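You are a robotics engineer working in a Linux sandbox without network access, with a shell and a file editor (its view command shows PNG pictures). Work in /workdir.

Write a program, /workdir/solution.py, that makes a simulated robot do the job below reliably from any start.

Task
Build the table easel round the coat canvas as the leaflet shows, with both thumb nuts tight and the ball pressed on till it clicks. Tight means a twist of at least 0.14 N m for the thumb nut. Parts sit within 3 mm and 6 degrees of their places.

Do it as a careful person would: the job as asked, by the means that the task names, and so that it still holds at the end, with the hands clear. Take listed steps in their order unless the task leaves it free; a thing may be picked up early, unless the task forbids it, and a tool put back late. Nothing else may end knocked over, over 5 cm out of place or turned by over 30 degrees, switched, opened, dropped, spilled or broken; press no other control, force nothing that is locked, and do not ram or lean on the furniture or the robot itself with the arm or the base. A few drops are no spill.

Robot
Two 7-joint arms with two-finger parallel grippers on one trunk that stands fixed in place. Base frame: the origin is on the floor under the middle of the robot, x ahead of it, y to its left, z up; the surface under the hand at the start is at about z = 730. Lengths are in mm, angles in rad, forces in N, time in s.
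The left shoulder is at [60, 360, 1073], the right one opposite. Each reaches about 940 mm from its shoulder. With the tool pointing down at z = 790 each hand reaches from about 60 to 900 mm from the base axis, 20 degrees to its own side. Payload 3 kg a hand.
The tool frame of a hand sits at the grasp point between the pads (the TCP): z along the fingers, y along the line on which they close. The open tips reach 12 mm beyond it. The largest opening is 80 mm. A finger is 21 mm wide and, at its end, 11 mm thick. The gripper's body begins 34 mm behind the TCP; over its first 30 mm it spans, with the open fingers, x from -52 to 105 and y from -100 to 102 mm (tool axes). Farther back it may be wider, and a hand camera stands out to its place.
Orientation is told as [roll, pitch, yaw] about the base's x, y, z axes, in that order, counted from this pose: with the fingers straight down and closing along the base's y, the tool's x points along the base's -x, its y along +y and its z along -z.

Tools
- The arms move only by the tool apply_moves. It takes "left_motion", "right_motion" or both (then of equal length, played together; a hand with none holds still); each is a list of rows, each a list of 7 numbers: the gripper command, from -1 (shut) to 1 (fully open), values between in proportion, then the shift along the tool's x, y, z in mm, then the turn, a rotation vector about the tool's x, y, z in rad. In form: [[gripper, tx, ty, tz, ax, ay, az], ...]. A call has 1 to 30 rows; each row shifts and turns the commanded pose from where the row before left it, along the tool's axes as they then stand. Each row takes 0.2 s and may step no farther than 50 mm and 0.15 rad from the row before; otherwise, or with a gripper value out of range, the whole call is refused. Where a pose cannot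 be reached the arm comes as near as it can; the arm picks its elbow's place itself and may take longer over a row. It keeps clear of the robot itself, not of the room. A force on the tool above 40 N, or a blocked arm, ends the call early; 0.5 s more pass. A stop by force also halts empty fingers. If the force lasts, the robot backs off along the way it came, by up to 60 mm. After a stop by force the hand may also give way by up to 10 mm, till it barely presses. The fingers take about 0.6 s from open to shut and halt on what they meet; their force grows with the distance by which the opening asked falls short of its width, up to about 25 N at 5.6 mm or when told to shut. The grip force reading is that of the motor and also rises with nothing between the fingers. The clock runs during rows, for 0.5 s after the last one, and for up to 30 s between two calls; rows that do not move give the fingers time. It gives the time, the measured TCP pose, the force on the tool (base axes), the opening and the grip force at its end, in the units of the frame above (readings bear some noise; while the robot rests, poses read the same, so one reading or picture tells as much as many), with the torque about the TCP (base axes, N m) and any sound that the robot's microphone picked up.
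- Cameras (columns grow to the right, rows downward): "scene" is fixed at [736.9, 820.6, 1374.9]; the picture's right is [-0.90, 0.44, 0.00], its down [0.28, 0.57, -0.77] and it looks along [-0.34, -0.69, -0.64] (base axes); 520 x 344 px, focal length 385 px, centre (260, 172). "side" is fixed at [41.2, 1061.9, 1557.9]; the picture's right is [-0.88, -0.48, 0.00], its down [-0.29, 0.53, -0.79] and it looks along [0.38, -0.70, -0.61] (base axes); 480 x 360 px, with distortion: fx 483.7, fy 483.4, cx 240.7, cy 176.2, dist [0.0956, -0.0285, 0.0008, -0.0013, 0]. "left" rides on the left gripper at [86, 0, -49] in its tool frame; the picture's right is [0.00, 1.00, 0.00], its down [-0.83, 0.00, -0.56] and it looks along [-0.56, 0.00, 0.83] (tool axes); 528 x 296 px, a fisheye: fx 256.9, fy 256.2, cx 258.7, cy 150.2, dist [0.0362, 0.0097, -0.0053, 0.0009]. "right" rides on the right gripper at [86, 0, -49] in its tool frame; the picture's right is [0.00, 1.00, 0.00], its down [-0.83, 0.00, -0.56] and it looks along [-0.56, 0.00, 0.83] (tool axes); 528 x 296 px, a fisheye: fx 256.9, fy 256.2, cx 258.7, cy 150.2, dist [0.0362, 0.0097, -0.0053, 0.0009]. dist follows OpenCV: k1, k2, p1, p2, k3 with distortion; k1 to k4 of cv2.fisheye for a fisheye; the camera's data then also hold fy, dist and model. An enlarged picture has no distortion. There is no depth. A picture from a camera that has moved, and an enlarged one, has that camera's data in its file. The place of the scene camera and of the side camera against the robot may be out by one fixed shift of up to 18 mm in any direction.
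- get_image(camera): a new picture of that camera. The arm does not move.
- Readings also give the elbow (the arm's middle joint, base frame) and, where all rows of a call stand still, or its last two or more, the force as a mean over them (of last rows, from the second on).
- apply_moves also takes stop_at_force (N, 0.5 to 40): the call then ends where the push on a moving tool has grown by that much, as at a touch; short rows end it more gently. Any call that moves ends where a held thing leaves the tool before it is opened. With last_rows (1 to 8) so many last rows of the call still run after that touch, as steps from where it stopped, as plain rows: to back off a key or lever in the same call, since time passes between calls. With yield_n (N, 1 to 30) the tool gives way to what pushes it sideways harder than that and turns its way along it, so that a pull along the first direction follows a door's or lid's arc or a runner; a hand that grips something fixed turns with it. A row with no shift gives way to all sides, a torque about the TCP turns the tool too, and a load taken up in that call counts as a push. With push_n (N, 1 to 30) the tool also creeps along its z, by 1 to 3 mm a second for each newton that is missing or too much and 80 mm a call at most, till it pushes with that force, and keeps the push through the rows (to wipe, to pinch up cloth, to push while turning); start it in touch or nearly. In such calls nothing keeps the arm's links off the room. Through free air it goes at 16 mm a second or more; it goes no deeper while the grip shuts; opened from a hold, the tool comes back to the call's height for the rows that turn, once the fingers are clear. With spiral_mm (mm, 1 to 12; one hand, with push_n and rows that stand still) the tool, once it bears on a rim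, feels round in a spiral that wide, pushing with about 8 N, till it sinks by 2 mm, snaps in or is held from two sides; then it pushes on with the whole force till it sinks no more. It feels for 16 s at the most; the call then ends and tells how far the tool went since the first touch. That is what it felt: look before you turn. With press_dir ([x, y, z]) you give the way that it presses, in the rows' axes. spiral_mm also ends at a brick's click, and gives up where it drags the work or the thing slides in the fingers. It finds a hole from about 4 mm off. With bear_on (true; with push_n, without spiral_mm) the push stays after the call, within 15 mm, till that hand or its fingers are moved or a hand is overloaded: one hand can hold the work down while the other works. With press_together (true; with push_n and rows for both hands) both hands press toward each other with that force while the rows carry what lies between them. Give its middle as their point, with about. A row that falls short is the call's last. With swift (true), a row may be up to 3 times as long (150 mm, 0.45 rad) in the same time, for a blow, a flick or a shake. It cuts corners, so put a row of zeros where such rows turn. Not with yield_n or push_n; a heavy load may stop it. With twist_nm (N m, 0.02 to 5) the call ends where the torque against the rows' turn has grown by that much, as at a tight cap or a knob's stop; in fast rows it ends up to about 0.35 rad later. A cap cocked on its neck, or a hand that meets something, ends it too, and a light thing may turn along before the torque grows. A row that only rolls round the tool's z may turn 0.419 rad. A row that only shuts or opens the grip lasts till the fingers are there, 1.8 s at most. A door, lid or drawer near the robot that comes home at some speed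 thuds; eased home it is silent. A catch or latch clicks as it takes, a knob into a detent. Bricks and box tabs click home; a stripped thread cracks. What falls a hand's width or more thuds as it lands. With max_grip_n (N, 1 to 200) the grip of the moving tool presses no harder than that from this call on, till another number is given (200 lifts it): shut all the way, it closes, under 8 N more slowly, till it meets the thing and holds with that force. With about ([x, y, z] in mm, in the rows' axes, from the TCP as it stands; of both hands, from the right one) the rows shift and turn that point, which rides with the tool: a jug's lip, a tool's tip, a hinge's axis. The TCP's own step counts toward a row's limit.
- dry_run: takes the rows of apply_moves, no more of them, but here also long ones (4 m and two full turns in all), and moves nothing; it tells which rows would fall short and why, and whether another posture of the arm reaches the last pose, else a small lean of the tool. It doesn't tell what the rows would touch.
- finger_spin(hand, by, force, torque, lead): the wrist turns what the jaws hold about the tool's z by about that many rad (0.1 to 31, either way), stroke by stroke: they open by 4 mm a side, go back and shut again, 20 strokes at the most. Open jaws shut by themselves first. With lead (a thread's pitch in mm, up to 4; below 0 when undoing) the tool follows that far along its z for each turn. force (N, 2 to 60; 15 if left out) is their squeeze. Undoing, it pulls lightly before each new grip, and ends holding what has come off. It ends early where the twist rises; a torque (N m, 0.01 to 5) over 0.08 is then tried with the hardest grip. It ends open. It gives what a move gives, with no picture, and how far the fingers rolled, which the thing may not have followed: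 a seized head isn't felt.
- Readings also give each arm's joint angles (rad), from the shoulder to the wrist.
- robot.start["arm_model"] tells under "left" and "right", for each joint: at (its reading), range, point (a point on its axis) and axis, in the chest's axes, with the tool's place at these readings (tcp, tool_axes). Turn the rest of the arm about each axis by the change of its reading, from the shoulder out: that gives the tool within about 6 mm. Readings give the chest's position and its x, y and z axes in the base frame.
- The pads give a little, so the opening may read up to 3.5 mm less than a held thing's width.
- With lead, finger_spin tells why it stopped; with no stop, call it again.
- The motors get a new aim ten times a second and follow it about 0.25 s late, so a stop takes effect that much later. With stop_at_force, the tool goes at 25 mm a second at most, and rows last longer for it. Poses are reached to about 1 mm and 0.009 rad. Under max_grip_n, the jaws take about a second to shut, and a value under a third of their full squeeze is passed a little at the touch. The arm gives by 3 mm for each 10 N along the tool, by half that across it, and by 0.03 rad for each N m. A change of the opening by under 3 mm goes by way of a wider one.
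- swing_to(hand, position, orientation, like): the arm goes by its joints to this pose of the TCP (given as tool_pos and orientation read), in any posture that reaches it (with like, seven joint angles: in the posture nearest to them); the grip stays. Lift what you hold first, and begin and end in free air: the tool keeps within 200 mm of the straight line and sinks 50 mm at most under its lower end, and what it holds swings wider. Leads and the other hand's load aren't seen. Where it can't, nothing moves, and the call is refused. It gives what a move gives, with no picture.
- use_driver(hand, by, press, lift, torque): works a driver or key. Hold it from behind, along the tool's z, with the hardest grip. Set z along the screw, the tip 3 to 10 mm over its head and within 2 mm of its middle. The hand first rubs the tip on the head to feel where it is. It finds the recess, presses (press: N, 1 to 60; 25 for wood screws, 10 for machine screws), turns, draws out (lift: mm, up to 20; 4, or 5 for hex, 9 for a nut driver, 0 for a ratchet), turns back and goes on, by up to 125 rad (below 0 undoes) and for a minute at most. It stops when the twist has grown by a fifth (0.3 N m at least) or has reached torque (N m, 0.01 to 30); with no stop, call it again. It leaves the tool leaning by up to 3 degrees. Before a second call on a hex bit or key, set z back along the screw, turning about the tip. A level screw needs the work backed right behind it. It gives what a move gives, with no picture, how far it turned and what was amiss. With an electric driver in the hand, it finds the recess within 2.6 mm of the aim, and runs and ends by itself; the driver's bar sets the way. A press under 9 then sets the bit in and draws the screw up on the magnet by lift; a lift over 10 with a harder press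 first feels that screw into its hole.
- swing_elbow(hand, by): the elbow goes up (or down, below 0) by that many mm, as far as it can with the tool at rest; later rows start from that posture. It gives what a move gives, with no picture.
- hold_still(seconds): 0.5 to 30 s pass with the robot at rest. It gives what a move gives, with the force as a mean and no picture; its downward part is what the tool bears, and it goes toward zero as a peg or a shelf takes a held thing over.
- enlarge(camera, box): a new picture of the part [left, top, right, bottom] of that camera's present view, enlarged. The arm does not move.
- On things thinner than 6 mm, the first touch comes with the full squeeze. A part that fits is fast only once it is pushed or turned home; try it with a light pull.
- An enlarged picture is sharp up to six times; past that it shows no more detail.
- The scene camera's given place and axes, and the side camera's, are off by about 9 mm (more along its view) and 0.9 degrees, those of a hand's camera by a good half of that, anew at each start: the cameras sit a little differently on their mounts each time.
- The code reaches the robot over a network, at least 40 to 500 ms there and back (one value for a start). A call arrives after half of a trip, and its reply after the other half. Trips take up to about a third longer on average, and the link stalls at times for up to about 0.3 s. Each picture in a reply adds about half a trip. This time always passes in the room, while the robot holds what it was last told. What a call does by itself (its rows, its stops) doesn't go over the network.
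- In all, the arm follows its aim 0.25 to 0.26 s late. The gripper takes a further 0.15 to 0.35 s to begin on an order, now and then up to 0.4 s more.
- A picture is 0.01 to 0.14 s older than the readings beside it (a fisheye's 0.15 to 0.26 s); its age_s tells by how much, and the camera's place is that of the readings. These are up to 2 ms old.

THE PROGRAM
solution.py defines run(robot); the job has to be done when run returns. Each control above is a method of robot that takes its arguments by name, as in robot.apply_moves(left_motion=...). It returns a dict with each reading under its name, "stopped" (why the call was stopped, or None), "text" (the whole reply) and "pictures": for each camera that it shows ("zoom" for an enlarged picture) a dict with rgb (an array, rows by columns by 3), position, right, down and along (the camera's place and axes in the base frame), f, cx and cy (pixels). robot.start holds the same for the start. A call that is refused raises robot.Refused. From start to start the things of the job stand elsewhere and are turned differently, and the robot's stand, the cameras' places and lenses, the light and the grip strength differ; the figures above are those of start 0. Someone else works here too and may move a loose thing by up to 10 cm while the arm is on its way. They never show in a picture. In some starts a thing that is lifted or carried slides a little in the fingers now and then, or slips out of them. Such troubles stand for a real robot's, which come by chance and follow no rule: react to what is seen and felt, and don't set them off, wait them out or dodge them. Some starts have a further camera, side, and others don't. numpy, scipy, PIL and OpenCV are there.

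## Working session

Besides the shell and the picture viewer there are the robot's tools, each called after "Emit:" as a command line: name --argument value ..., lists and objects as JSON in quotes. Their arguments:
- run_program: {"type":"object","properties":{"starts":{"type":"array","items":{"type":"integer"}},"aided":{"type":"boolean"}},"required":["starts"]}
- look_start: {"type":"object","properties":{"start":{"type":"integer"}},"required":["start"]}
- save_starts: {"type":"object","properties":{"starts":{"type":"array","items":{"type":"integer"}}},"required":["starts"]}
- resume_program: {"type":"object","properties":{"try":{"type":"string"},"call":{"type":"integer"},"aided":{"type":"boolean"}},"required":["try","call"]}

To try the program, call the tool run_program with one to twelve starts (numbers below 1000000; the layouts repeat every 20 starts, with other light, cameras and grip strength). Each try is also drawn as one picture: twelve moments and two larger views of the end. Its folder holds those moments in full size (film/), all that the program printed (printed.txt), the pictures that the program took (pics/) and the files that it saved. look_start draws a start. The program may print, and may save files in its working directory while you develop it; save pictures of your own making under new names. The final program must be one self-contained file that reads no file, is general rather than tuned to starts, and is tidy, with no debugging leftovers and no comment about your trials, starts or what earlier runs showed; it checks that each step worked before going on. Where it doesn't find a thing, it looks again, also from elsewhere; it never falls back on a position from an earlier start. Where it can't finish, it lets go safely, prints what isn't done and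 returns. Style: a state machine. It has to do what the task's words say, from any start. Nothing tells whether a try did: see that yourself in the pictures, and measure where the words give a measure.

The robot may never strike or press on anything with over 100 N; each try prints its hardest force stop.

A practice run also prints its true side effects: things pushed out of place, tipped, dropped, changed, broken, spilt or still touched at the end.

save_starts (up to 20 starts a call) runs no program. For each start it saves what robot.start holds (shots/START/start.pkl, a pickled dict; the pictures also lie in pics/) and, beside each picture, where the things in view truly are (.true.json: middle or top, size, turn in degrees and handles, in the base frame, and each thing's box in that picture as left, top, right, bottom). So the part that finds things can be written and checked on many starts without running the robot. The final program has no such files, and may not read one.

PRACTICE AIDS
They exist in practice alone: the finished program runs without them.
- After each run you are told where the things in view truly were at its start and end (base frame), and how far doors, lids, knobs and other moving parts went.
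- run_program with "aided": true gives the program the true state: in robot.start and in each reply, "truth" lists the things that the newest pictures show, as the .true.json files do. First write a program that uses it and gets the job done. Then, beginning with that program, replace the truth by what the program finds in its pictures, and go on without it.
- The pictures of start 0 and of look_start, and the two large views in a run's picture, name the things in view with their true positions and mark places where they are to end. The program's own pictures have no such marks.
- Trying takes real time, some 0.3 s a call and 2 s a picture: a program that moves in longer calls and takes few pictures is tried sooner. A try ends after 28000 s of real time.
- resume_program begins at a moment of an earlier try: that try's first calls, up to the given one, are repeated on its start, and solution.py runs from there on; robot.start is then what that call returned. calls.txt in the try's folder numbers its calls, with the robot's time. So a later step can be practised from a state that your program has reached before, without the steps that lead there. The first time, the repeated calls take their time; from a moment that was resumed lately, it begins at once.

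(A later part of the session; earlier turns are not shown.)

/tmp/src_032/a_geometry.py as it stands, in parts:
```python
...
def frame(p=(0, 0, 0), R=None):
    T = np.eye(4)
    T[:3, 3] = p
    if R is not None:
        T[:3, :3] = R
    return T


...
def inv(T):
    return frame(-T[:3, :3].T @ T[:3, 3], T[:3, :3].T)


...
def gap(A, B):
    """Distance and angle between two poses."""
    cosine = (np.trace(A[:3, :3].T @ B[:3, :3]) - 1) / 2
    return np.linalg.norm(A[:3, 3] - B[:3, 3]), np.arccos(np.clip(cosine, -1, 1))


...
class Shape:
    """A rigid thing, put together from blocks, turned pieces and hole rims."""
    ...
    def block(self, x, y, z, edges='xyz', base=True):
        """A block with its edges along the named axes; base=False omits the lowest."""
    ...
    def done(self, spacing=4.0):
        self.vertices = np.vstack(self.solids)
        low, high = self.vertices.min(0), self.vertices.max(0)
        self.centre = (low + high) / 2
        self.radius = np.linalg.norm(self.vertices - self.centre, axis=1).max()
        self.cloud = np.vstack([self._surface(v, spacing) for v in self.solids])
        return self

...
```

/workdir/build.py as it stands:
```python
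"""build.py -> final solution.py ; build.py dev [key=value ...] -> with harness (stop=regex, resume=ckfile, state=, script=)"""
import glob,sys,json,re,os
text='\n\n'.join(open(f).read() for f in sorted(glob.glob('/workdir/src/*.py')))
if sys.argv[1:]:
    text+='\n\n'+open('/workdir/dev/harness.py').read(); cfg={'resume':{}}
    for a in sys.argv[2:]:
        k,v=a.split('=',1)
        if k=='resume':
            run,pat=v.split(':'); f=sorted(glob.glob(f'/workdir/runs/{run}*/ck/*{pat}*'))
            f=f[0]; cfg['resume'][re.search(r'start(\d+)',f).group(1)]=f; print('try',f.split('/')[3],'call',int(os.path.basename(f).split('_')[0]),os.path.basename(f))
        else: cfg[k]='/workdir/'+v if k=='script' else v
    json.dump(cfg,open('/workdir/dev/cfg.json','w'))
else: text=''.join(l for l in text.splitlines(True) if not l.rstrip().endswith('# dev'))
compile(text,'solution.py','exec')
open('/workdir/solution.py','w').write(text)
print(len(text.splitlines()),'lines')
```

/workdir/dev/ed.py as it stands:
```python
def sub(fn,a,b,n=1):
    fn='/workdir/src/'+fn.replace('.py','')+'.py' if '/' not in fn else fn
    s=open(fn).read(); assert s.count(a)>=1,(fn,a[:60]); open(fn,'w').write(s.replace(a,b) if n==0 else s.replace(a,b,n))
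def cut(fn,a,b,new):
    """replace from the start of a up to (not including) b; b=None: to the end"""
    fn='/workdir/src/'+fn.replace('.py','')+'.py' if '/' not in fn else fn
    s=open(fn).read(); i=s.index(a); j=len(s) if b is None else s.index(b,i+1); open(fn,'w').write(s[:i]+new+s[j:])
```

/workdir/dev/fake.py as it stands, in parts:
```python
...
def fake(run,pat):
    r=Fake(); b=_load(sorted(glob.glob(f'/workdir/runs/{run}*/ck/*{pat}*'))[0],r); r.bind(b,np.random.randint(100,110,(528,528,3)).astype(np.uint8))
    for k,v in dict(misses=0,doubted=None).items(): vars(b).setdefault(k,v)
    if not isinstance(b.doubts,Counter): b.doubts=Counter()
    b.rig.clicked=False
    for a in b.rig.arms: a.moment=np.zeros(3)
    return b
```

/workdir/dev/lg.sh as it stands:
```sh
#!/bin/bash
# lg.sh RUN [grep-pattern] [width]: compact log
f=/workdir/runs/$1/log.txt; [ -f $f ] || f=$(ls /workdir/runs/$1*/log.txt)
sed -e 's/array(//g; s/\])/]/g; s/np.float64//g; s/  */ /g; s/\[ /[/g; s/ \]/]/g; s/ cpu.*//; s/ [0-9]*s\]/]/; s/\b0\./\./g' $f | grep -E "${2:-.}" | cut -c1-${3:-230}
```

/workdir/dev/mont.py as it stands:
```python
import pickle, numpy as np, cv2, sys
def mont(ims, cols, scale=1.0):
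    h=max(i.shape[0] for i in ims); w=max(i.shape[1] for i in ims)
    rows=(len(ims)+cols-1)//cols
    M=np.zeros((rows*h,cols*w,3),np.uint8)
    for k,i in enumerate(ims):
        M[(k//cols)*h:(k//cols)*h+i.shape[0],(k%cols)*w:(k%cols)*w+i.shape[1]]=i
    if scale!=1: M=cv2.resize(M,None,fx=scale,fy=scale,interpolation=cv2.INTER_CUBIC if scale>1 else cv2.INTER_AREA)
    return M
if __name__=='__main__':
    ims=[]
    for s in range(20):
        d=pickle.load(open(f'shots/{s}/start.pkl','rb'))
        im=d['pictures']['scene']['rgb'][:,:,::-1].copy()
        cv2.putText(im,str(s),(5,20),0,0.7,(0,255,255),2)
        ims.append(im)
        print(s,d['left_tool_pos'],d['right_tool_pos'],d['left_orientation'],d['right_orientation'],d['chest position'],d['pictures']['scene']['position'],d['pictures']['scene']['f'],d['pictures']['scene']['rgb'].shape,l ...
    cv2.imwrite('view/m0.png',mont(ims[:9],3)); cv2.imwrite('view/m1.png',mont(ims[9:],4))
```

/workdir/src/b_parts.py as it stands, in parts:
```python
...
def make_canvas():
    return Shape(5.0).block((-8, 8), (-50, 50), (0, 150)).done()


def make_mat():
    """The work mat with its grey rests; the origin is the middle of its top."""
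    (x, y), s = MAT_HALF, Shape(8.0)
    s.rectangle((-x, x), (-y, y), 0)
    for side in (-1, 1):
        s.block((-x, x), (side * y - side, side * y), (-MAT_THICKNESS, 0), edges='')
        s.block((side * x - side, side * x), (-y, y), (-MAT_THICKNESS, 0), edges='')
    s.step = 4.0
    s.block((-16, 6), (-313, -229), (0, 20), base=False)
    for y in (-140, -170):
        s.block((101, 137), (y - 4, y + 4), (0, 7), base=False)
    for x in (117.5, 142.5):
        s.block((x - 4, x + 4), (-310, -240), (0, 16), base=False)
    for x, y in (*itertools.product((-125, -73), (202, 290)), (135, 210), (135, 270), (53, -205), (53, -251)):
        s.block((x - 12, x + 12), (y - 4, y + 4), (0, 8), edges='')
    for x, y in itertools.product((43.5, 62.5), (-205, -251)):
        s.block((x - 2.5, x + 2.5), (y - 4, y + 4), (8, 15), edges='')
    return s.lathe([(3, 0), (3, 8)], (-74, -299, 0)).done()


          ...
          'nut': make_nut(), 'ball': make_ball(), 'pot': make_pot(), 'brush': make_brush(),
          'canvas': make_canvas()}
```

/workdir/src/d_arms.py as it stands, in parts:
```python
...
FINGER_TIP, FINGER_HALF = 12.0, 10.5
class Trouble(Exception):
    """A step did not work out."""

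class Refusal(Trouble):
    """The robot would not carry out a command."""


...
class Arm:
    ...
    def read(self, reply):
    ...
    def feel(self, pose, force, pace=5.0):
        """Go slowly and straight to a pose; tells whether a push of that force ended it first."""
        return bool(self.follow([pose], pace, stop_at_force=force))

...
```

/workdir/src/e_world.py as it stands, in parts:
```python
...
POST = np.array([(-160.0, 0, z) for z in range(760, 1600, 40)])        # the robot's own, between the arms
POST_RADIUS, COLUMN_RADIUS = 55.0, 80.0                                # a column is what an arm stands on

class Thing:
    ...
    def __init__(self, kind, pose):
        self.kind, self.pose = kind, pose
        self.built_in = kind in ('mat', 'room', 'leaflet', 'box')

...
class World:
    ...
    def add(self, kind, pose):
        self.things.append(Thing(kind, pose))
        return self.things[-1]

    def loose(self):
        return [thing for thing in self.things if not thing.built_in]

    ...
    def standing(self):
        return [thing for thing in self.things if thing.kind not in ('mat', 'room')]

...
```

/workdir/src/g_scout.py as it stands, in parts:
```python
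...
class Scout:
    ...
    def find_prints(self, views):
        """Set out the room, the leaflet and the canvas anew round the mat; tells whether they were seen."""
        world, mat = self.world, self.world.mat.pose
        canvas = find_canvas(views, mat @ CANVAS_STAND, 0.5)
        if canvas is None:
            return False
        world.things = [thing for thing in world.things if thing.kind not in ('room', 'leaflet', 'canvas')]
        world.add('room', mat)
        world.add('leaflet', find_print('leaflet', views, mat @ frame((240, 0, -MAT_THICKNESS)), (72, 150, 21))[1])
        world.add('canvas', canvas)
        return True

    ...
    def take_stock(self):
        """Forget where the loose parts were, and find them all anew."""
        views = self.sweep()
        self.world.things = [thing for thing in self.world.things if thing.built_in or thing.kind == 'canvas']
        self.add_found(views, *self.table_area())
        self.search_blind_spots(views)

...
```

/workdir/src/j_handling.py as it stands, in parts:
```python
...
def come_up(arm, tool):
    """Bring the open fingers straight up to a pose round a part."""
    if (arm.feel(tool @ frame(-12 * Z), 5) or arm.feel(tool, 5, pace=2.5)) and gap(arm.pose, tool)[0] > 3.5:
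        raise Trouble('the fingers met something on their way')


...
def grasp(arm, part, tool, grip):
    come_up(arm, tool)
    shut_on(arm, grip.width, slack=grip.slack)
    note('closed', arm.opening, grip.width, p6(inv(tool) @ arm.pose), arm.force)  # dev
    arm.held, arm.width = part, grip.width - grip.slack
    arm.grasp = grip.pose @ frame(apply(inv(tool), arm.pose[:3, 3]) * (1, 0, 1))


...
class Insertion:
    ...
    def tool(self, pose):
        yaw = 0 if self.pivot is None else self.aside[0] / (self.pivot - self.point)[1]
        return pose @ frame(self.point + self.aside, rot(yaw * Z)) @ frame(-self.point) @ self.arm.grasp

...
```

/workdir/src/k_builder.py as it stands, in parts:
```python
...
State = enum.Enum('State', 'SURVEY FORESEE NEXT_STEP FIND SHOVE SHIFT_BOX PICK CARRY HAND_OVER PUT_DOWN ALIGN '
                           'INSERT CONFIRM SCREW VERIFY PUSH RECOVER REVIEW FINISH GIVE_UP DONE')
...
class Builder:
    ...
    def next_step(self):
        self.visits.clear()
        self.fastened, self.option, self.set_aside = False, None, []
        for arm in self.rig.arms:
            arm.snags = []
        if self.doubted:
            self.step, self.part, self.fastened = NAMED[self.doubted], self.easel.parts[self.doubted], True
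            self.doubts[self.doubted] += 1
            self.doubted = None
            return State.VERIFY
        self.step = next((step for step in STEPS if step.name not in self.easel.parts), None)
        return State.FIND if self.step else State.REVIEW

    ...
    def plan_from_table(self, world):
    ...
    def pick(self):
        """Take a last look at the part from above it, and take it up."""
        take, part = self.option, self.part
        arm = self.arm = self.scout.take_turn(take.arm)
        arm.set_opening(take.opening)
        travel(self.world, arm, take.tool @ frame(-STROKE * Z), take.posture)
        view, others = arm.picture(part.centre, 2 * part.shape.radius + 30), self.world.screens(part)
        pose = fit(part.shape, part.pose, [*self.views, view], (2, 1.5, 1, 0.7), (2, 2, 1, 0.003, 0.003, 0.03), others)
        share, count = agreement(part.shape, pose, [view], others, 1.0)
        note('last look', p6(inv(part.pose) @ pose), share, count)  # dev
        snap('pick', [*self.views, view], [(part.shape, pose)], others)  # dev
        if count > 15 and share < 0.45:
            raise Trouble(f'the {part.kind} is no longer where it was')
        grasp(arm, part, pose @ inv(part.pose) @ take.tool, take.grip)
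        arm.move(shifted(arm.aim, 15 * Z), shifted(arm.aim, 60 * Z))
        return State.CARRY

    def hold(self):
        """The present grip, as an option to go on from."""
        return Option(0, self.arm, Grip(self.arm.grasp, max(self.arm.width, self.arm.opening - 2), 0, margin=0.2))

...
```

```bash
cd /workdir; cat > /tmp/e1.py <<'E'
exec(open('/workdir/dev/ed.py').read())
sub('b_parts',"""    for x, y in (*itertools.product((-125, -73), (202, 290)), (135, 210), (135, 270), (53, -205), (53, -251)):
        s.block((x - 12, x + 12), (y - 4, y + 4), (0, 8), edges='')
    for x, y in itertools.product((43.5, 62.5), (-205, -251)):
        s.block((x - 2.5, x + 2.5), (y - 4, y + 4), (8, 15), edges='')
""","""    for x, y in (*itertools.product((-125, -73), (202, 290)), (135, 210), (135, 270), (52, -209.5), (52, -255.5)):
        s.block((x - 12, x + 12), (y - 4, y + 4), (0, 8), edges='')
    for x, y in itertools.product((43, 61), (-209.5, -255.5)):
        s.block((x - 3.3, x + 3.3), (y - 4, y + 4), (8, 15.5), edges='')
""")
sub('b_parts',"""          'canvas': make_canvas()}""","""          'canvas': make_canvas(), 'bump': Shape().block((-9, 9), (-4.5, 4.5), (0, 6)).done()}""")
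sub('d_arms','''class Refusal(Trouble):''','''class Bump(Trouble):
    """The fingers met something that they were to pass."""


class Refusal(Trouble):''')
sub('e_world',"self.built_in = kind in ('mat', 'room', 'leaflet', 'box')","self.built_in = kind in ('mat', 'room', 'leaflet', 'box', 'bump')")
sub('e_world',"if thing.kind not in ('mat', 'room')]","if thing.kind not in ('mat', 'room', 'bump')]")
sub('e_world','''    def loose(self):''','''    def forget(self, *kinds):
        self.things = [thing for thing in self.things if thing.kind not in kinds]

    def mark_bump(self, arm):
        """Take note that there is something just beyond one of a hand's fingertips."""
        for side in (-1, 1):
            self.add('bump', arm.pose @ frame((0, side * (arm.opening / 2 + 5.5), FINGER_TIP)))

    def loose(self):''')
sub('g_scout',"""        world.things = [thing for thing in world.things if thing.kind not in ('room', 'leaflet', 'canvas')]
""","""        world.forget('room', 'leaflet', 'canvas')
""")
sub('g_scout',"""        self.world.things = [thing for thing in self.world.things if thing.built_in or thing.kind == 'canvas']
""","""        self.world.things = [thing for thing in self.world.things if thing.built_in or thing.kind == 'canvas']
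""")
sub('j_handling',"""    if (arm.feel(tool @ frame(-12 * Z), 5) or arm.feel(tool, 5, pace=2.5)) and gap(arm.pose, tool)[0] > 3.5:
        raise Trouble('the fingers met something on their way')""","""    if (arm.feel(tool @ frame(-22 * Z), 5) or arm.feel(tool, 5, pace=2.5)) and gap(arm.pose, tool)[0] > 3.5:
        raise Bump('the fingers met something on their way')""")
sub('k_builder',"""        grasp(arm, part, pose @ inv(part.pose) @ take.tool, take.grip)
""","""        try:
            grasp(arm, part, pose @ inv(part.pose) @ take.tool, take.grip)
        except Bump:
            if self.visits[State.PICK] > 1 + self.visits[State.CARRY]:
                self.world.mark_bump(arm)
            raise
""")
sub('k_builder',"""        self.fastened, self.option, self.set_aside = False, None, []
""","""        self.world.forget('bump')
        self.fastened, self.option, self.set_aside = False, None, []
""")
E
python3 /tmp/e1.py; dev/lg.sh 040_start103 '.' 260 | grep -B8 -A6 "TROUBLE" | grep -vE "box \[|easel \[|joint|shares" | head -40; grep -n "blocked" runs/040_start103/replies.txt | head -3 | cut -c1-1300; grep "passed its limit" runs/040_start106/replies.txt | head -2 | cut -c1-1100
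```

```text
[884] closed 55.4 56 [.35 .06 -1.16 .09 -.13 .13] [.4 -.1 -.2]
[885] == drawer CARRY
[885] route direct .02 z [-. -. -1.] x [-1. -. .] 66 0
[886] == drawer ALIGN
[901] REFUSED swing_to it found no way there; nothing moved
[903] REFUSED swing_to it found no way there; nothing moved
[904] REFUSED swing_to it found no way there; nothing moved
[906] REFUSED swing_to it found no way there; nothing moved
[907] TROUBLE the right arm did not get there: stopped in row 2 (right hand): the arm was blocked (arm near the robot's body); the commanded pose is now the measured one
[907] == drawer RECOVER
[908] == drawer CARRY
[908] route direct 1.22 z [-. -. -1.] x [-1. -. .] 66 0
[913] == drawer ALIGN
[928] REFUSED swing_to it found no way there; nothing moved
[929] REFUSED swing_to it found no way there; nothing moved
903:907 apply_moves {'right_motion': '2 rows'} clock: 2042.9 | left_tool_pos: [465.7, 129.3, 764.3] | left_orientation: [0.003, 0.0, 0.0] | left_ft_force: [0.6, 0.3, 0.0] | left_moment: [0.01, 0.03, 0.02] | left_opening: 55.4 | left_grip_force: 25.0 | left_joint angles: [0.513, 0.435, 0.003, 2.468, -0.016, 0.241, 0.531] | right_tool_pos: [102.4, 86.3, 896.8] | right_orientation: [0.656, -0.417, -0.511] | right_ft_force: [-0.7, 0.0, 0.4] | right_moment: [0.03, 0.0, -0.01] | right_opening: 58.0 | right_grip_force: 0.0 | right_joint angles: [0.08, -0.812, 1.829, 2.756, 0.548, 0.038, 1.874] | right joints allow a turn about the tool's z of: [0.0, -6.283] | stops so far: 1 | stopped in row 2 (right hand): the arm was blocked (arm near the robot's body); the commanded pose is now the measured one
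1002 swing_to {'hand': 'right', 'position': [515.0835718863565, 79.4662560621856, 763.5694218490223], 'orientation': [-6.488845140796735e-05, 0.00013452195553376178, 0.003299010032349284], 'like': [0.7659725283383317, 0.7299943624656473, 0.0015940282023960773, 1.856904407148373, -0.0020104615557058505, 0.5547475471490513, 0.7659091374698418]} clock: 2373.1 | left_tool_pos: [339.7, 450.4, 1150.2] | left_orientation: [0.003, -0.002, 0.005] | left_ft_force: [-1.0, -1.0, -0.6] | left_moment: [0.01, 0.05, -0.01] | left_opening: 50.4 | left_grip_force: 0.0 | left_joint angles: [-0.29, -0.866, -0.016, 2.606, -0.016, 1.398, -0.293] | right_tool_pos: [515.1, 79.5, 772.0] | right_orientation: [-0.009, 0.005, 0.0] | right_ft_force: [-1.4, -0.2, 1.9] | right_moment: [0.04, -0.02, 0.01] | right_opening: 0.9 | right_grip_force: 0.1 | right_joint angles: [0.761, 0.714, 0.007, 1.854, -0.01, 0.585, 0.775] | heard: thud | stops so far: 1, the hardest at 40 N | stopped (right hand): the force on the tool passed its limit at 40 N (the readings are from after the stop); the commanded pose is now the meas
```

```bash
cd /workdir; cat > /tmp/t7.py <<'E'
exec(open('/workdir/dev/lib.py').read())
import re
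for l in open('/workdir/runs/040_start103/replies.txt'):
    n=int(l.split()[0])
    if 886<=n<=935 and 'right_tool_pos' in l:
        g=lambda k:re.search(k+r': (\[[^\]]*\])',l).group(1)
        print(n,l.split()[1],g('right_tool_pos'),g('right_orientation'),g('right_joint angles'))
E
python3 /tmp/t7.py; dev/lg.sh 040_start103 '.' 200 | grep -A12 '^\[913' ; dev/lg.sh 040_start106 '.' 200 | grep -vE "box \[|easel \[|joint|shares" | grep -B22 -A22 '^\[1002'
```

```text
886 swing_to [340.2, -449.4, 1150.1] [0.002, 0.0, 0.002] [-0.305, -0.862, -0.003, 2.604, -0.002, 1.4, -0.309]
887 hold_still [340.1, -449.5, 1150.1] [0.002, 0.0, 0.002] [-0.305, -0.862, -0.003, 2.604, -0.002, 1.4, -0.309]
889 swing_to [513.4, -111.4, 859.3] [0.658, -0.415, 1.162] [0.201, 0.428, 0.101, 2.114, 0.759, 1.082, -1.539]
890 hold_still [513.3, -111.4, 859.3] [0.658, -0.415, 1.162] [0.201, 0.428, 0.103, 2.114, 0.759, 1.08, -1.539]
892 swing_to [435.5, -154.1, 979.9] [0.656, -0.415, 1.16] [0.157, -0.03, 0.082, 2.395, 0.719, 1.253, -1.466]
893 swing_to [300.2, -112.4, 952.9] [-0.052, 0.38, 0.974] [0.785, -0.213, 0.063, 2.597, -0.096, 1.131, -0.082]
894 swing_to [202.1, -33.3, 979.5] [-0.634, -0.427, 0.913] [1.374, -0.398, 0.08, 2.801, -0.904, 0.988, 1.293]
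895 swing_to [237.9, 47.9, 857.0] [-0.634, -0.429, 0.913] [1.36, 0.183, -0.01, 2.513, -1.196, 0.813, 1.6]
896 hold_still [237.9, 47.8, 856.9] [-0.634, -0.429, 0.914] [1.36, 0.185, -0.01, 2.513, -1.196, 0.815, 1.6]
898 swing_to [202.5, -34.5, 896.0] [-0.633, -0.426, 0.909] [1.374, -0.138, 0.038, 2.8, -1.112, 0.853, 1.566]
899 swing_to [59.8, 22.4, 941.8] [0.127, -0.443, 0.172] [0.855, -0.485, 0.916, 2.868, -0.141, 0.445, 1.66]
900 swing_to [98.4, 17.8, 896.0] [0.658, -0.417, -0.513] [0.333, -0.81, 1.784, 2.937, 0.759, 0.038, 1.801]
902 swing_to [98.4, 62.9, 897.0] [0.656, -0.419, -0.511] [0.175, -0.834, 1.826, 2.806, 0.712, 0.058, 1.78]
905 apply_moves [101.9, 85.5, 896.8] [0.656, -0.419, -0.511] [0.086, -0.813, 1.829, 2.758, 0.548, 0.044, 1.878]
907 apply_moves [102.4, 86.3, 896.8] [0.656, -0.417, -0.511] [0.08, -0.812, 1.829, 2.756, 0.548, 0.038, 1.874]
908 apply_moves [102.3, 86.2, 896.7] [0.656, -0.417, -0.51] [0.08, -0.812, 1.831, 2.756, 0.548, 0.04, 1.874]
909 swing_to [94.2, -3.6, 1150.4] [0.654, -0.415, -0.508] [0.888, -1.164, 0.754, 2.805, 0.176, 0.805, 1.726]
910 swing_to [294.5, -200.0, 1160.7] [0.004, -0.412, -0.234] [0.304, -1.178, 0.365, 2.777, 0.07, 1.201, 0.721]
911 swing_to [254.2, -422.5, 1150.2] [0.002, 0.002, -0.002] [-0.3, -1.201, -0.007, 2.744, -0.005, 1.602, -0.302]
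912 swing_to [340.3, -450.3, 1150.0] [0.002, 0.005, -0.002] [-0.293, -0.857, -0.014, 2.601, -0.01, 1.403, -0.298]
913 swing_to [340.2, -450.4, 1150.0] [0.0, 0.003, -0.002] [-0.293, -0.86, -0.014, 2.602, -0.012, 1.401, -0.298]
914 hold_still [340.2, -450.4, 1150.0] [0.0, 0.003, -0.002] [-0.293, -0.859, -0.014, 2.602, -0.01, 1.401, -0.298]
916 swing_to [513.3, -112.4, 859.9] [0.659, -0.415, 1.168] [0.19, 0.428, 0.112, 2.112, 0.75, 1.086, -1.539]
917 hold_still [513.2, -112.6, 860.0] [0.66, -0.415, 1.166] [0.19, 0.428, 0.112, 2.114, 0.752, 1.084, -1.539]
919 swing_to [435.0, -156.0, 980.2] [0.658, -0.415, 1.164] [0.143, -0.031, 0.091, 2.395, 0.714, 1.26, -1.471]
920 swing_to [300.4, -113.9, 953.0] [-0.056, 0.379, 0.977] [0.803, -0.22, 0.044, 2.604, -0.105, 1.127, -0.08]
921 swing_to [201.4, -34.4, 980.6] [-0.632, -0.431, 0.909] [1.356, -0.405, 0.099, 2.806, -0.895, 0.986, 1.292]
922 swing_to [237.5, 47.6, 858.2] [-0.635, -0.43, 0.915] [1.302, 0.182, 0.049, 2.513, -1.203, 0.826, 1.602]
923 hold_still [237.5, 47.5, 857.9] [-0.633, -0.429, 0.916] [1.302, 0.182, 0.049, 2.515, -1.204, 0.824, 1.604]
925 swing_to [201.8, -34.7, 896.7] [-0.632, -0.429, 0.913] [1.316, -0.145, 0.098, 2.803, -1.108, 0.845, 1.56]
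926 swing_to [60.8, 21.6, 940.9] [0.12, -0.449, 0.178] [0.843, -0.487, 0.93, 2.866, -0.138, 0.45, 1.655]
927 swing_to [97.5, 17.4, 896.5] [0.663, -0.419, -0.513] [0.34, -0.824, 1.792, 2.936, 0.789, 0.044, 1.784]
930 swing_to [96.8, 39.5, 896.9] [0.662, -0.421, -0.511] [0.258, -0.834, 1.812, 2.871, 0.763, 0.052, 1.773]
932 apply_moves [97.9, 61.9, 896.4] [0.662, -0.423, -0.513] [0.175, -0.827, 1.82, 2.815, 0.654, 0.045, 1.829]
935 apply_moves [100.6, 84.8, 897.5] [0.662, -0.421, -0.511] [0.096, -0.819, 1.824, 2.761, 0.541, 0.045, 1.888]
[913] == drawer ALIGN
[928] REFUSED swing_to it found no way there; nothing moved
[929] REFUSED swing_to it found no way there; nothing moved
[931] REFUSED swing_to it found no way there; nothing moved
[933] REFUSED swing_to it found no way there; nothing moved
[934] REFUSED swing_to it found no way there; nothing moved
[936] REFUSED swing_to it found no way there; nothing moved
[939] in hand [-.38 -.31 -.44 .36 -.09 -.01] .81
[940] box [1.04 1.65 .05 -. . .1] .68 398
[940] easel [638.76 130.73 738.17 -. .01 .17] [[.09, .01, -.02], [-.03, -.06, -.03], [-.05, -.02, -.], [-.05, -.04, .01], [-.06, -.05, .]]
[940] joint [-.04 .05 .13 -.04 .1 -.05] supports [[., ., ., ., ., .]]
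[940] shares 
[940] == drawer INSERT
[950] == drawer FIND
[958] lay flat drawer .47 -.41 (.85, .86)
[958] hindrance 30.0 pot
[958] == drawer FIND
[967] lay flat pot 2.08 .16 (.89, .88)
[967] part [569.32 37.47 737.61 -.02 -.03 -64.43] plan stopover left .06 .12 grip [. . 21. . 180. .] z [. -. -1.] 50.4
[967] == drawer PICK
[973] last look [.14 .09 -.03 .3 -.35 -.11] .92 221
[976] closed 33.7 34.4 [-.1 .14 -.43 .31 .04 .01] [.6 -.4 .5]
[977] == drawer CARRY
[977] route stopover .06 z [. . -1.] x [-.87 -.5 .] 50.4 0
[977] == drawer PUT_DOWN
[982] put [.01 .52 -.15 -.11 .11 -.19]
[983] released [.2 . .] 50.4
[984] == drawer FIND
[991] lay flat drawer .47 -.31 (.88, .89)
[991] part [567.89 -386.8 729.69 -.02 .08 42.57] plan direct right .3 .3 grip [40. . 16.5 . 180. .] z [-. -. -1.] 72
[991] == drawer PICK
[995] last look [.06 -.02 .15 .12 .22 .05] .92 290
[998] closed 55.6 56 [-.2 -.11 -.67 .25 -.01 -.18] [-.5 .2 -.8]
[999] == drawer CARRY
[999] route direct .0 z [-. -. -1.] x [-1. -. .] 66 0
[1002] TROUBLE the drawer slipped out of the fingers
[1002] == drawer RECOVER
[1011] == drawer FIND
[1017] lay flat drawer .09 -.67 (.9, .91)
[1017] part [474.17 66.42 737.23 -.01 . .34] plan direct left .33 .33 grip [40. . 16.5 . 180. .] z [-. -. -1.] 72
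[1017] == drawer PICK
[1021] last look [.02 .12 -.04 -.04 .07 -.02] .93 288
[1024] closed 55.4 56 [.41 .12 -.57 .06 -.19 .09] [-.6 .6 -.1]
[1025] == drawer CARRY
[1025] route direct .0 z [-. -. -1.] x [-1. -. .] 66 0
[1026] == drawer ALIGN
[1043] in hand [-.67 -.04 -.02 .2 -. -.12] .79
[1044] == drawer INSERT
[1046] caught 0 ((117.13154765582263), [. , .3 , -.04]) -.98
[1049] dip -.65 ((115.66594899767242), [. , .19, -.8]) aside [-. .27 -.29] load [.4 .6 -.6 . -.02 -.05] sag [.18 .26 -.43 .07 .05 -.02]
[1050] entered 1 ((115.06235282310652), [. , 1.09, .1]) -.43
[1051] fed ((63.166409241620755), [. , -.02, -.69]) aside [. .76 .07] F [-.1 -.7 -1.1] M [.02 .03 .03]
[1051] clicked False
[1051] == drawer CONFIRM
[1055] locate [-63.09 -.07 -.19 -.04 .1 -.02] .81 517
[1055] confirm [-63.09 -.07 -.19 -.04 .1 -.02] slid [-.36 -.05 -.55 -.16 -.09 .02]
[1056] released [.8 .5 -.2] 66.2
[1057] == drawer VERIFY
[1061] locate [-63.51 -.29 -1.66 .19 -.51 .12] .86 598
```

```bash
cd /workdir; sed -i 's/POST_RADIUS, COLUMN_RADIUS = 55.0, 80.0/POST_RADIUS, COLUMN_RADIUS = 95.0, 80.0/' src/e_world.py; for r in $(grep -l "canvas slipped\|no canvas" runs/0[2-4]*/log.txt); do echo "## $r"; dev/lg.sh $(basename $(dirname $r)) '.' 170 | grep -vE "box \[|easel \[|joint|shares" | grep -m1 -B7 -A8 "canvas slipped\|no canvas"; done; ls runs/038_start67 runs/038_start67/film
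```

```text
## runs/034_start42/log.txt
[834] == canvas RECOVER
[835] == canvas CARRY
[835] route direct 1.22 z [-.11 .43 -.9] x [-.04 -.9 -.43] 26 0
[835] == canvas ALIGN
[851] in hand [-.92 .1 1.48 .24 .4 .09] .31
[852] == canvas INSERT
[856] entered 0 ((1.861531084188755), [.68, -.11, .]) .66
[857] TROUBLE the canvas slipped out of the fingers
[857] == canvas RECOVER
[858] == canvas VERIFY
[862] locate [-1.09 1.91 11.58 -.1 2.07 -.17] .48 204
[872] locate [-.36 -1.69 18.23 .3 .67 .81] .51 377
[872] == canvas VERIFY
[875] locate [-2.16 -.65 .94 -.16 .41 2.71] .39 307
[883] locate [-2.22 -1.09 1.41 -.17 .94 1.65] .35 320
[892] == canvas FIND
## runs/034_start49/log.txt
[815] locate [-.28 -.19 .14 .42 3.32 .2] .91 215
[815] == mast NEXT_STEP
[815] == canvas FIND
[824] part [619.49 -294.03 736.97 .01 -.12 .17] plan direct right .98 1.0 grip [. -34. 141.87 -116.4 116.4 20.53] z [. .34 -.94] 32
[824] == canvas PICK
[828] last look [-.02 .03 .26 .05 .08 -.02] .9 115
[831] closed 15.5 16 [-.03 .56 -.24 -.06 .17 .25] [.2 -.6 -.4]
[832] TROUBLE the canvas slipped out of the fingers
[832] == canvas RECOVER
[839] == canvas FIND
[866] hole .04 [.33 -.94 -.11]
[866] hole .02 [.33 .94 .09]
[866] TROUBLE no canvas is in sight
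[866] == canvas RECOVER
[866] == canvas FIND
[893] hole .06 [-.68 .71 .17]
## runs/038_start67/log.txt
[769] == canvas FIND
[776] part [591.38 -484.39 729.65 .06 .03 -28.6] plan direct right 1.07 1.16 grip [. -34. 142.64 -110.4 110.4 29.58] z [.24 .44 -.87] 32
[776] == canvas PICK
[780] last look [.23 .2 -.03 .03 -.08 .08] .91 106
[783] closed 15.3 16 [.18 -.34 -.43 -.12 -.24 .17] [.1 .8 -.8]
[784] == canvas CARRY
[784] route direct .09 z [-.13 .5 -.86] x [-.07 -.86 -.5] 26 0
[786] TROUBLE the canvas slipped out of the fingers
[786] == canvas RECOVER
[787] TROUBLE the right arm did not get there: it fell short
[787] == canvas RECOVER
[799] == canvas FIND
[907] TROUBLE no canvas is in sight
[907] == canvas RECOVER
[907] == canvas FIND
[1015] TROUBLE no canvas is in sight
runs/038_start67:
calls.txt
ck
film
film.png
log.txt
pics
printed.txt
replies.txt
snap
solution.py

runs/038_start67/film:
00_0s.png
01_60s.png
02_165s.png
03_263s.png
04_511s.png
05_785s.png
06_1088s.png
07_1343s.png
08_1839s.png
09_2260s.png
10_2930s.png
11_3247s.png
```

```bash
cd /workdir; cat src/i_steps.py; sed -n 90,256p src/j_handling.py
```

```text
# ---------------------------------------------------------------------------
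# The leaflet's steps, and the easel as it grows
# ---------------------------------------------------------------------------

SOCKET_DEPTH, MAST_DEPTH = 19.4, 13.0
LEDGE_LEVEL = PEG_HOLE + 6.35
RAIL_TOP = SHOULDER + 18
CANVAS_HEAD = 100 * Z      # where the canvas meets the head rail
HOVER = 16.0               # how far from its hole a part waits while it is lined up


def on_easel(x, y, z, R=None):
    """A pose in the box's axes; x, y and z count along the leaning easel, from between the uprights' feet."""
    return SOCKETS @ frame((x, y, z - SOCKET_DEPTH), R)


# place: the part's pose in the box's axes; on: the earlier steps' parts that it fits to;
# way: its offsets from that place, in its own axes, from where it enters outward.
Step = namedtuple('Step', 'name kind place on way')
SIDE_Y = {'right': -POST_Y, 'left': POST_Y}
UPRIGHTS = ['right upright', 'left upright']
STEPS = [
    *[Step(f'{side} upright', 'upright', on_easel(0, y, 0), ['box'], [SOCKET_DEPTH * Z])
      for side, y in SIDE_Y.items()],
    *[Step(f'{side} peg', 'peg', on_easel(PEG_PIN - 7, y, PEG_HOLE, swing(Z, -X)), [f'{side} upright'], [PEG_PIN * Z])
      for side, y in SIDE_Y.items()],
    Step('ledge', 'ledge', on_easel(0, 0, LEDGE_LEVEL), UPRIGHTS,
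         [(SHOULDER - LEDGE_LEVEL) * Z, (STUD_TOP - LEDGE_LEVEL) * Z]),
    Step('head rail', 'rail', on_easel(0, 0, SHOULDER), UPRIGHTS, [(STUD_TOP - SHOULDER) * Z]),
    *[Step(f'{side} thumb nut', 'nut', on_easel(0, y, RAIL_TOP), [f'{side} upright'], [(STUD_TOP - RAIL_TOP) * Z])
      for side, y in SIDE_Y.items()],
    Step('mast', 'mast', on_easel(0, 0, RAIL_TOP - MAST_DEPTH), ['head rail'], [MAST_DEPTH * Z]),
    Step('canvas', 'canvas', on_easel(-22, 0, LEDGE_LEVEL + 12.6), ['ledge'], [4.5 * Z, 10.5 * Z, 10.5 * Z - 8 * X]),
    Step('clamp', 'clamp', on_easel(0, 0, LEDGE_LEVEL + 162), ['mast'], [27 * Z, 37 * Z]),
    Step('ball', 'ball', on_easel(0, 0, RAIL_TOP - MAST_DEPTH + 88), ['mast'], [10 * Z]),
    Step('drawer', 'drawer', frame((-77.5, 0, SLOT_Z[0] + 0.5)), ['box'], [-118.5 * X]),
    Step('pot', 'pot', frame((*RING, DECK + 0.8)), ['box'], [5.7 * Z]),
    Step('brush', 'brush', frame((CLIP_X, 24.4, DECK + 13)), ['box'], [8 * Z])]
NAMED = {step.name: step for step in STEPS}
PLACES = {'box': np.eye(4), **{step.name: step.place for step in STEPS}}

# seek: the push (N) that tells of a rim; push: the one that takes the part home (harder level pushes
# would slide the box); let_go: how far short of its place the hand may leave it;
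# play: how far it may be off its place once it is in, along and about its axes.
Fit = namedtuple('Fit', 'seek push let_go play')
FITS = {'upright': Fit(6, 8, (0,), (0.4, 0.4, 0.3, 0.015, 0.025, 0.025)),
        'peg': Fit(3, 3.5, (0, 4, 8), (0.4, 0.4, 1.5, 0.04, 0.04, 0.1)),
        'ledge': Fit(2.5, 5, (53, 58, 70), (0.5, 0.5, 0.7, 0.02, 0.05, 0.03)),
        'rail': Fit(3, 5, (0,), (0.7, 0.7, 0.4, 0.02, 0.02, 0.04)),
        'nut': Fit(4, 4, (4.5,), (0.3, 0.3, 0.7, 0.02, 0.02, 0.1)),
        'mast': Fit(5, 7, (0,), (0.5, 0.5, 0.4, 0.04, 0.06, 0.04)),
        'canvas': Fit(3, 4, (0,), (1.5, 2.5, 0.5, 0.01, 0.06, 0.02)),
        'clamp': Fit(4, 4, (0,), (0.5, 0.5, 1.5, 0.04, 0.06, 0.05)),
        'ball': Fit(5, 30, (0,), (0.3, 0.3, 0.7, 0.03, 0.03, 0.1)),
        'drawer': Fit(2.5, 3.5, (62, 75), (1.0, 0.7, 0.4, 0.01, 0.01, 0.01)),
        'pot': Fit(4, 4, (0,), (0.4, 0.4, 0.3, 0.01, 0.01, 0.1)),
        'brush': Fit(3, 3, (0, 2, 4, 6), (0.7, 2.0, 0.7, 0.01, 0.1, 0.02))}


def offsets_in(step):
    """A part's offsets from its place: where the hand may let it go, and on out to where it waits."""
    offsets = [short * unit(step.way[0]) for short in FITS[step.kind].let_go]
    stops = [offsets[-1], *step.way]
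    stops.append(stops[-1] + HOVER * unit(stops[-1] - stops[-2]))
    for a, b in zip(stops, stops[1:]):
        offsets += list(np.linspace(a, b, int(np.linalg.norm(b - a) / 18) + 2)[1:])
    return offsets


class Easel:
    """The box and the parts that are built on it, by the names of their steps."""

    def __init__(self, world, box):
        self.world, self.box, self.parts = world, box, {'box': box}
        self.lost = False

    def place_on(self, name, step):
        return self.parts[name].pose @ inv(PLACES[name]) @ step.place

    def place(self, step, offset=(0, 0, 0)):
        """A part's pose at an offset from its place, going by how the parts that carry it really stand."""
        if step.kind == 'canvas':                          # it leans toward the head rail, however the ledge droops
            foot, head = self.place_on('ledge', step), apply(self.place_on('head rail', step), CANVAS_HEAD)
            return tool_frame(foot[:3, 3], head - foot[:3, 3], foot[:3, 1]) @ frame(offset)
        poses = [self.place_on(name, step) @ frame(offset) for name in step.on]
        if len(poses) == 1:
            return poses[0]
        right, left = (apply(pose, y * Y) for pose, y in zip(poses, SIDE_Y.values()))
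        return tool_frame((right + left) / 2, poses[0][:3, 2] + poses[1][:3, 2], left - right)

    def miss(self, step, part, point=np.zeros(3)):
        """How far a point of a part is short of its place along the way in, and its offset across that way."""
        axis = unit(step.way[0])
        offset = apply(inv(self.place(step)) @ part.pose, point) - point
        return offset @ axis, offset - (offset @ axis) * axis

    def shortfall(self, step, part):
        """How far a part is from being home. The canvas is also short of it while it stands too steep."""
        depth, aside = self.miss(step, part, CANVAS_HEAD * (step.kind == 'canvas'))
        return max(depth, -aside[0]) if step.kind == 'canvas' else depth

    def berth(self, world, rig, step, part):
        """Where a step's part is built in."""
        return Berth(world, rig, part, [self.place(step, offset) for offset in offsets_in(step)], (10, 6),
                     len(FITS[step.kind].let_go), watched=True)

    def shuts_in(self, rig, part):
        """Whether the box or the easel will be in the way of taking a loose part up, by the time of its turn."""
        turn_of_part = max((i for i, step in enumerate(STEPS) if step.kind == part.kind), default=0)
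        now, then = (self.world.without(*self.world.loose()) for _ in range(2))
        then.things += [Thing(step.kind, self.box.pose @ step.place) for step in STEPS[:turn_of_part]]
        later = awkwardness(then, rig, part)
        return later > 3 and later > min(awkwardness(now, rig, part) + 2, HOPELESS - 1)

    def ties(self, step, part, slack=0.0):
        """What binds a part to those that carry it, if it may be short of its place by about slack."""
        play = FITS[step.kind].play + np.r_[slack * np.abs(unit(step.way[0])), 0, 0, 0]
        short = self.miss(step, part)[0] * unit(step.way[0]) * (slack > 0)
        joints = [y * Y for y in SIDE_Y.values()] if len(step.on) > 1 else [0 * Y]
        return [Tie(part, self.parts[name], inv(PLACES[name]) @ step.place @ frame(short),
                    certainty(play, part, part.pose @ frame(joint))) for name, joint in zip(step.on, joints)]

    def move_to(self, pose):
        self.lost, change = False, pose @ inv(self.box.pose)
        for part in self.parts.values():
            part.pose = change @ part.pose

    def follow_box(self, views):
        """The box can slide: move it, with all that is on it, to where the pictures show it."""
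        box, others = self.box, self.world.screens(self.box)
        starts = [shifted(box.pose, offset) for offset in (0 * X, 6 * X, -6 * X, 6 * Y, -6 * Y)]
        pose, share = best_fit(box.shape, starts, views, others, (4, 4, 0.05, 1e-4, 1e-4, 0.03), 0.08)
        count = agreement(box.shape, pose, views, others)[1]
        note('box', p6(inv(box.pose) @ pose), share, count)  # dev
        if count > 80 and share > 0.45 and (np.array(gap(pose, box.pose)) > (2.0, 0.015)).any():
            self.move_to(pose)
        if count > 200 and share < 0.35:
            self.lost = True
            raise Trouble('the box is no longer where it was')

    def measure(self, views, more=()):
        """Renew the poses of all that is built, and of the things in further ties, from the same pictures."""
        ties = [Tie(self.box, None, self.box.pose, certainty((1, 1, 0.05, 1e-4, 1e-4, 0.008))), *more]
        tied = [None, *(tie.thing for tie in more)]
        ties += [tie for step in STEPS if self.parts.get(step.name) not in tied
                 for tie in self.ties(step, self.parts[step.name])]
        adjust(ties, views, (4, 3, 2, 1.5, 1, 0.7), self.world.standing())
        note('easel', p6(self.box.pose), [p6(inv(v.given @ v.camera.offset) @ v.pose)[:3] for v in views])  # dev

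    def doubtful(self, views, least):
        """The names of the built parts of whose edges the views bear out less than that share."""
        seen = {name: agreement(part.shape, part.pose, views, self.world.screens(part), 0.7)
                for name, part in self.parts.items() if part is not self.box}
        note('shares', ' '.join(f'{name[:7]}:{share:.2f}/{count}' for name, (share, count) in seen.items() if count > 20 and share < 0.7))  # dev
        return [name for name, (share, count) in seen.items() if count >= 40 and share < least]

    def carries_others(self, name):
        return any(name in step.on for step in STEPS if step.name in self.parts)
    def canted(self, name, distance, other):
        """The part with one hole over the named upright at a distance, and the second hole at another."""
        hole = PLACES[name][1, 3] * Y
        over = apply(self.easel.place_on(name, self.step), hole + distance * self.axis)
        cant = turn((distance - other) / (2 * hole[1]) * X)
        return frame(over, self.straight(distance)[:3, :3]) @ cant @ frame(-hole)

    def tool(self, pose):
        yaw = 0 if self.pivot is None else self.aside[0] / (self.pivot - self.point)[1]
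        return pose @ frame(self.point + self.aside, rot(yaw * Z)) @ frame(-self.point) @ self.arm.grasp

    def miss(self):
        return self.easel.miss(self.step, self.part, self.point)

    def load(self):
        return np.r_[self.arm.force, self.arm.moment]

    def bearing(self):
        """How surely the point that is being fed bears on something, in units of the readings' noise."""
        back, lever = self.straight(0)[:3, :3] @ self.axis, apply(self.part.pose, self.point) - self.arm.pose[:3, 3]
        return unit(np.r_[back, np.cross(lever / 1000, back)] / NOISE) @ ((self.load() - self.unloaded) / NOISE)

    def approach(self, way):
        """Go by the way's outer points to just before the hole."""
        for pose in way:
            if self.arm.feel(self.tool(pose), 4, pace=2.5) and self.miss()[0] > self.entry + DIP + 2:
                raise Trouble(f'the {self.step.name} met something on its way in')
            self.arm.trim()
        self.unloaded = self.load()

    def dip(self, pose_at, rim):
        """Ease the part just past the level of the rim; tells whether it met nothing, and else lifts it again."""
        arm, above = self.arm, self.tool(pose_at(rim + 1.5))
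        arm.ease(above @ inv(self.sag))
        self.sag, self.unloaded = between(self.sag, inv(arm.aim) @ arm.pose, 0.6), self.load()
        arm.ease(self.tool(pose_at(rim - 2)) @ inv(self.sag))
        note('  dip', self.bearing(), self.miss(), 'aside', self.aside, 'load', self.load() - self.unloaded, 'sag', p6(self.sag))  # dev
        if self.bearing() < 3.2:
            return True
        arm.ease(above @ inv(self.sag))
        return False

    def find_hole(self, pose_at):
        """Try the part at one spot after another, in a widening spiral, till it goes a little way in."""
        arm, rim, middle = self.arm, self.entry, self.aside
        for hop in range(HOPS):
            self.aside = middle + self.spread * np.sqrt(hop) * self.across @ (np.cos(2.4 * hop), np.sin(2.4 * hop))
            if (hop or self.step.kind in SHARP) and not self.dip(pose_at, rim):
                continue
            stopped = arm.feel(self.tool(pose_at(self.entry - DIP)), FITS[self.step.kind].seek, 0.5)
            note('  caught' if stopped else '  entered', hop, self.miss(), self.bearing())  # dev
            if self.pivot is not None and self.bearing() > 5:
                raise Trouble(f'the {self.step.name} has caught on the second upright')
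            if not stopped or self.miss()[0] < self.entry - 1.7:
                return
            rim = self.miss()[0]
            arm.ease(self.tool(pose_at(rim + 1.5)))
        raise Trouble(f'the {self.step.name} does not find its way in')

    def enter(self):
        """Find the way into the hole, or onto one upright and then the other."""
        step, before = self.step, self.entry + DIP
        way = [self.easel.place(step, offset) for offset in step.way[:0:-1]]
        if len(step.on) == 1:
            self.approach([*way, self.straight(before)])
            self.find_hole(self.straight)
            self.aside = 0.7 * self.miss()[1]
            return
        near, far = sorted(step.on, key=lambda name: abs(PLACES[name][1, 3] - self.arm.grasp[1, 3]))
        for name, pose_at in ((near, lambda distance: self.canted(near, distance, distance + CANT)),
                              (far, lambda distance: self.canted(far, distance, self.entry - DIP))):
            self.point = PLACES[name][1, 3] * Y
            self.approach([*way * (name == near), pose_at(before)])
            self.find_hole(pose_at)
            self.pivot, self.aside = self.point, self.aside / 2
        self.pivot, self.point = None, np.zeros(3)

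    def feed(self, goal, pace):
        """Advance till the part is that short of its place; where it binds, it gives way and is tried again."""
        arm, kind = self.arm, self.step.kind
        for _ in range(HOPS // 2):
            stopped, depth = arm.feel(self.tool(self.straight(goal)), FITS[kind].push, pace), self.miss()[0]
            push = self.straight(0)[:3, :3].T @ arm.force
            note('  bound' if stopped else '  fed', self.miss(), 'aside', self.aside, 'F', push, 'M', arm.moment)  # dev
            if not stopped or depth < max(goal, 0) + 1.8:
                return
            self.aside = self.aside + GIVE * self.across @ self.across.T @ push - 0.4 * X * (kind == 'clamp')
            arm.move(self.tool(self.straight(depth + 1.5)), pace=2)
        raise Trouble(f'the {self.step.name} binds on its way in')

    def drive(self, goal):
        """Go on from just inside the hole; slowly at the end."""
        if self.step.kind == 'clamp':                      # draw the loose mast forward, so the lip clears the canvas
            self.easel.parts['mast'].pose = self.easel.place(NAMED['mast']) @ turn(-DEG * Y)
        for short, pace in ((max(goal, 4), 3 if self.entry > 25 else 1.2), (goal, 0.7)):
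            if self.miss()[0] > short + 2.5:
                self.feed(short, pace)

    def press(self):
        """Go on till the part bears with its whole push, wherever that is."""
        self.arm.feel(self.tool(self.straight(-14)), FITS[self.step.kind].push, pace=0.7)
        note('  pressed', self.miss(), self.straight(0)[:3, :3].T @ self.arm.force)  # dev


# ---------------------------------------------------------------------------
# Turning a thumb nut
# ---------------------------------------------------------------------------

NUT_WIDTH, NUT_LEAD = 23.4, 1.0
NUT_TWIST = 0.21           # N m; a good margin over what counts as tight
NUT_TOUCH = 0.09           # the twist that tells of the seat
LIGHT_GRIP = 10.0          # the fingers slip at this grip before the box would turn


def plan_stroke(world, rig, nut, seat):
    """The best run of tool poses clockwise round a nut, and the option that it begins with.

    The tool leans as far as the arm's reach calls for, and still turns about the thread.
    """
    berth, best = Berth(world, rig, nut, [seat, seat @ frame(2 * Z)], (9,)), (HOPELESS, None, None)
    turns = symmetries('nut')[::-1]
    for arm, lean in itertools.product(rig.arms, np.arange(-32, 33, 8) * DEG):
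        height = 3 + FINGER_TIP * np.cos(lean) + FINGER_HALF * abs(np.sin(lean))
        holds = turns @ tool_frame(height * Z, rot(lean * Y) @ -Z, Y)
        costs, postures, _ = berth.strains(arm, holds)
        for i in np.flatnonzero(costs < 5):
            costs[i] += berth.rate(holds[i], NUT_WIDTH)[0] + HOPELESS * (berth.space.links(postures[i], arm) < 20)
        for first, count in itertools.product(range(len(turns)), range(4, 14)):
            run = np.arange(first, first + count) % len(turns)
            cost = costs[run].max() + 10 / count + 2 * abs(lean)
            if cost < best[0] and np.abs(np.diff(postures[run], axis=0)).max() < 0.7:
                rises = NUT_LEAD / len(turns) * np.arange(count)[::-1]
                stroke = [seat @ frame(rise * Z) @ hold for rise, hold in zip(rises, holds[run])]
                best = cost, stroke, Option(cost, arm, None, stroke[0], NUT_WIDTH + 9, posture=postures[first])
    if not best[1]:
        raise Trouble('the fingers cannot get at the thumb nut')
    return best[1:]


def turn_once(arm, stroke, pace, grip, twist):
    """Grip a nut, turn it along some poses, and come back open; tells whether a twist ended the turn."""
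    opening = 40 * (arm.grip + 1)
    shut_on(arm, NUT_WIDTH, grip)
    before = arm.force, arm.moment  # dev
    stopped = arm.follow(stroke[1:], pace, twist_nm=twist)
    note('  stroke', stopped, gap(stroke[0], arm.pose), 'F', before[0], arm.force, 'M', before[1], arm.moment, arm.opening)  # dev
    arm.set_opening(opening)
    arm.move(*stroke[np.argmin([gap(pose, arm.pose)[1] for pose in stroke])::-1], pace=18)
    if stopped and 'twist' not in stopped and 'torque' not in stopped:
        raise Trouble(f'the turn of the thumb nut was stopped: {stopped}')
    return bool(stopped)


def screw_down(arm, stroke, height):
    """Turn a nut, that is about that high over its seat, down its thread; tells whether it got tight."""
    for _ in range(int((height + 2) / NUT_LEAD * 24 / (len(stroke) - 1)) + 1):
        if turn_once(arm, stroke, 18, LIGHT_GRIP, NUT_TOUCH):
            if any(turn_once(arm, stroke[:4], 3.8, FULL_GRIP, NUT_TWIST) for _ in range(3)):
                return True
    return False


def unscrew(arm, stroke, turns):
    arm.move(*stroke, pace=18)
    for _ in range(int(turns * 24 / (len(stroke) - 1)) + 1):
        turn_once(arm, stroke[::-1], 10, FULL_GRIP, 2 * NUT_TWIST)
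    arm.move(*stroke[::-1], pace=18)
```

```bash
cd /workdir; python3 build.py dev most=12 cap=3800 real=5400 && OPENBLAS_NUM_THREADS=1 python3 - <<'E'
exec(open('/workdir/dev/fake.py').read())
b=fake('040_start105','0297_right_peg_PICK'); 
r=b.plan_from_table(b.world); print(r.cost,r.by, r.option and (r.option.before.tool[:3,3],r.option.before.tool[:3,2],r.option.before.opening))
b.errands=[b.part]; r=b.plan_from_table(b.world); print(r.cost,r.by, r.option and (r.option.before.tool[:3,3],r.option.before.tool[:3,2],r.option.before.opening))
a=b.rig.arms[1]; b.world.mark_bump(a); print(len(b.world.things)); b.world.forget('bump'); print(len(b.world.things))
E
tail -1 runs/040_start100/log.txt
```

```text
3461 lines
30.0 None None
8.906521581280582 stopover (array([628.42, -83.25, 751.49]), array([ 0., -0., -1.]), 36.6)
21
19
[1118 2231s] == - DONE cpu 486 real 3386 mem 336
```

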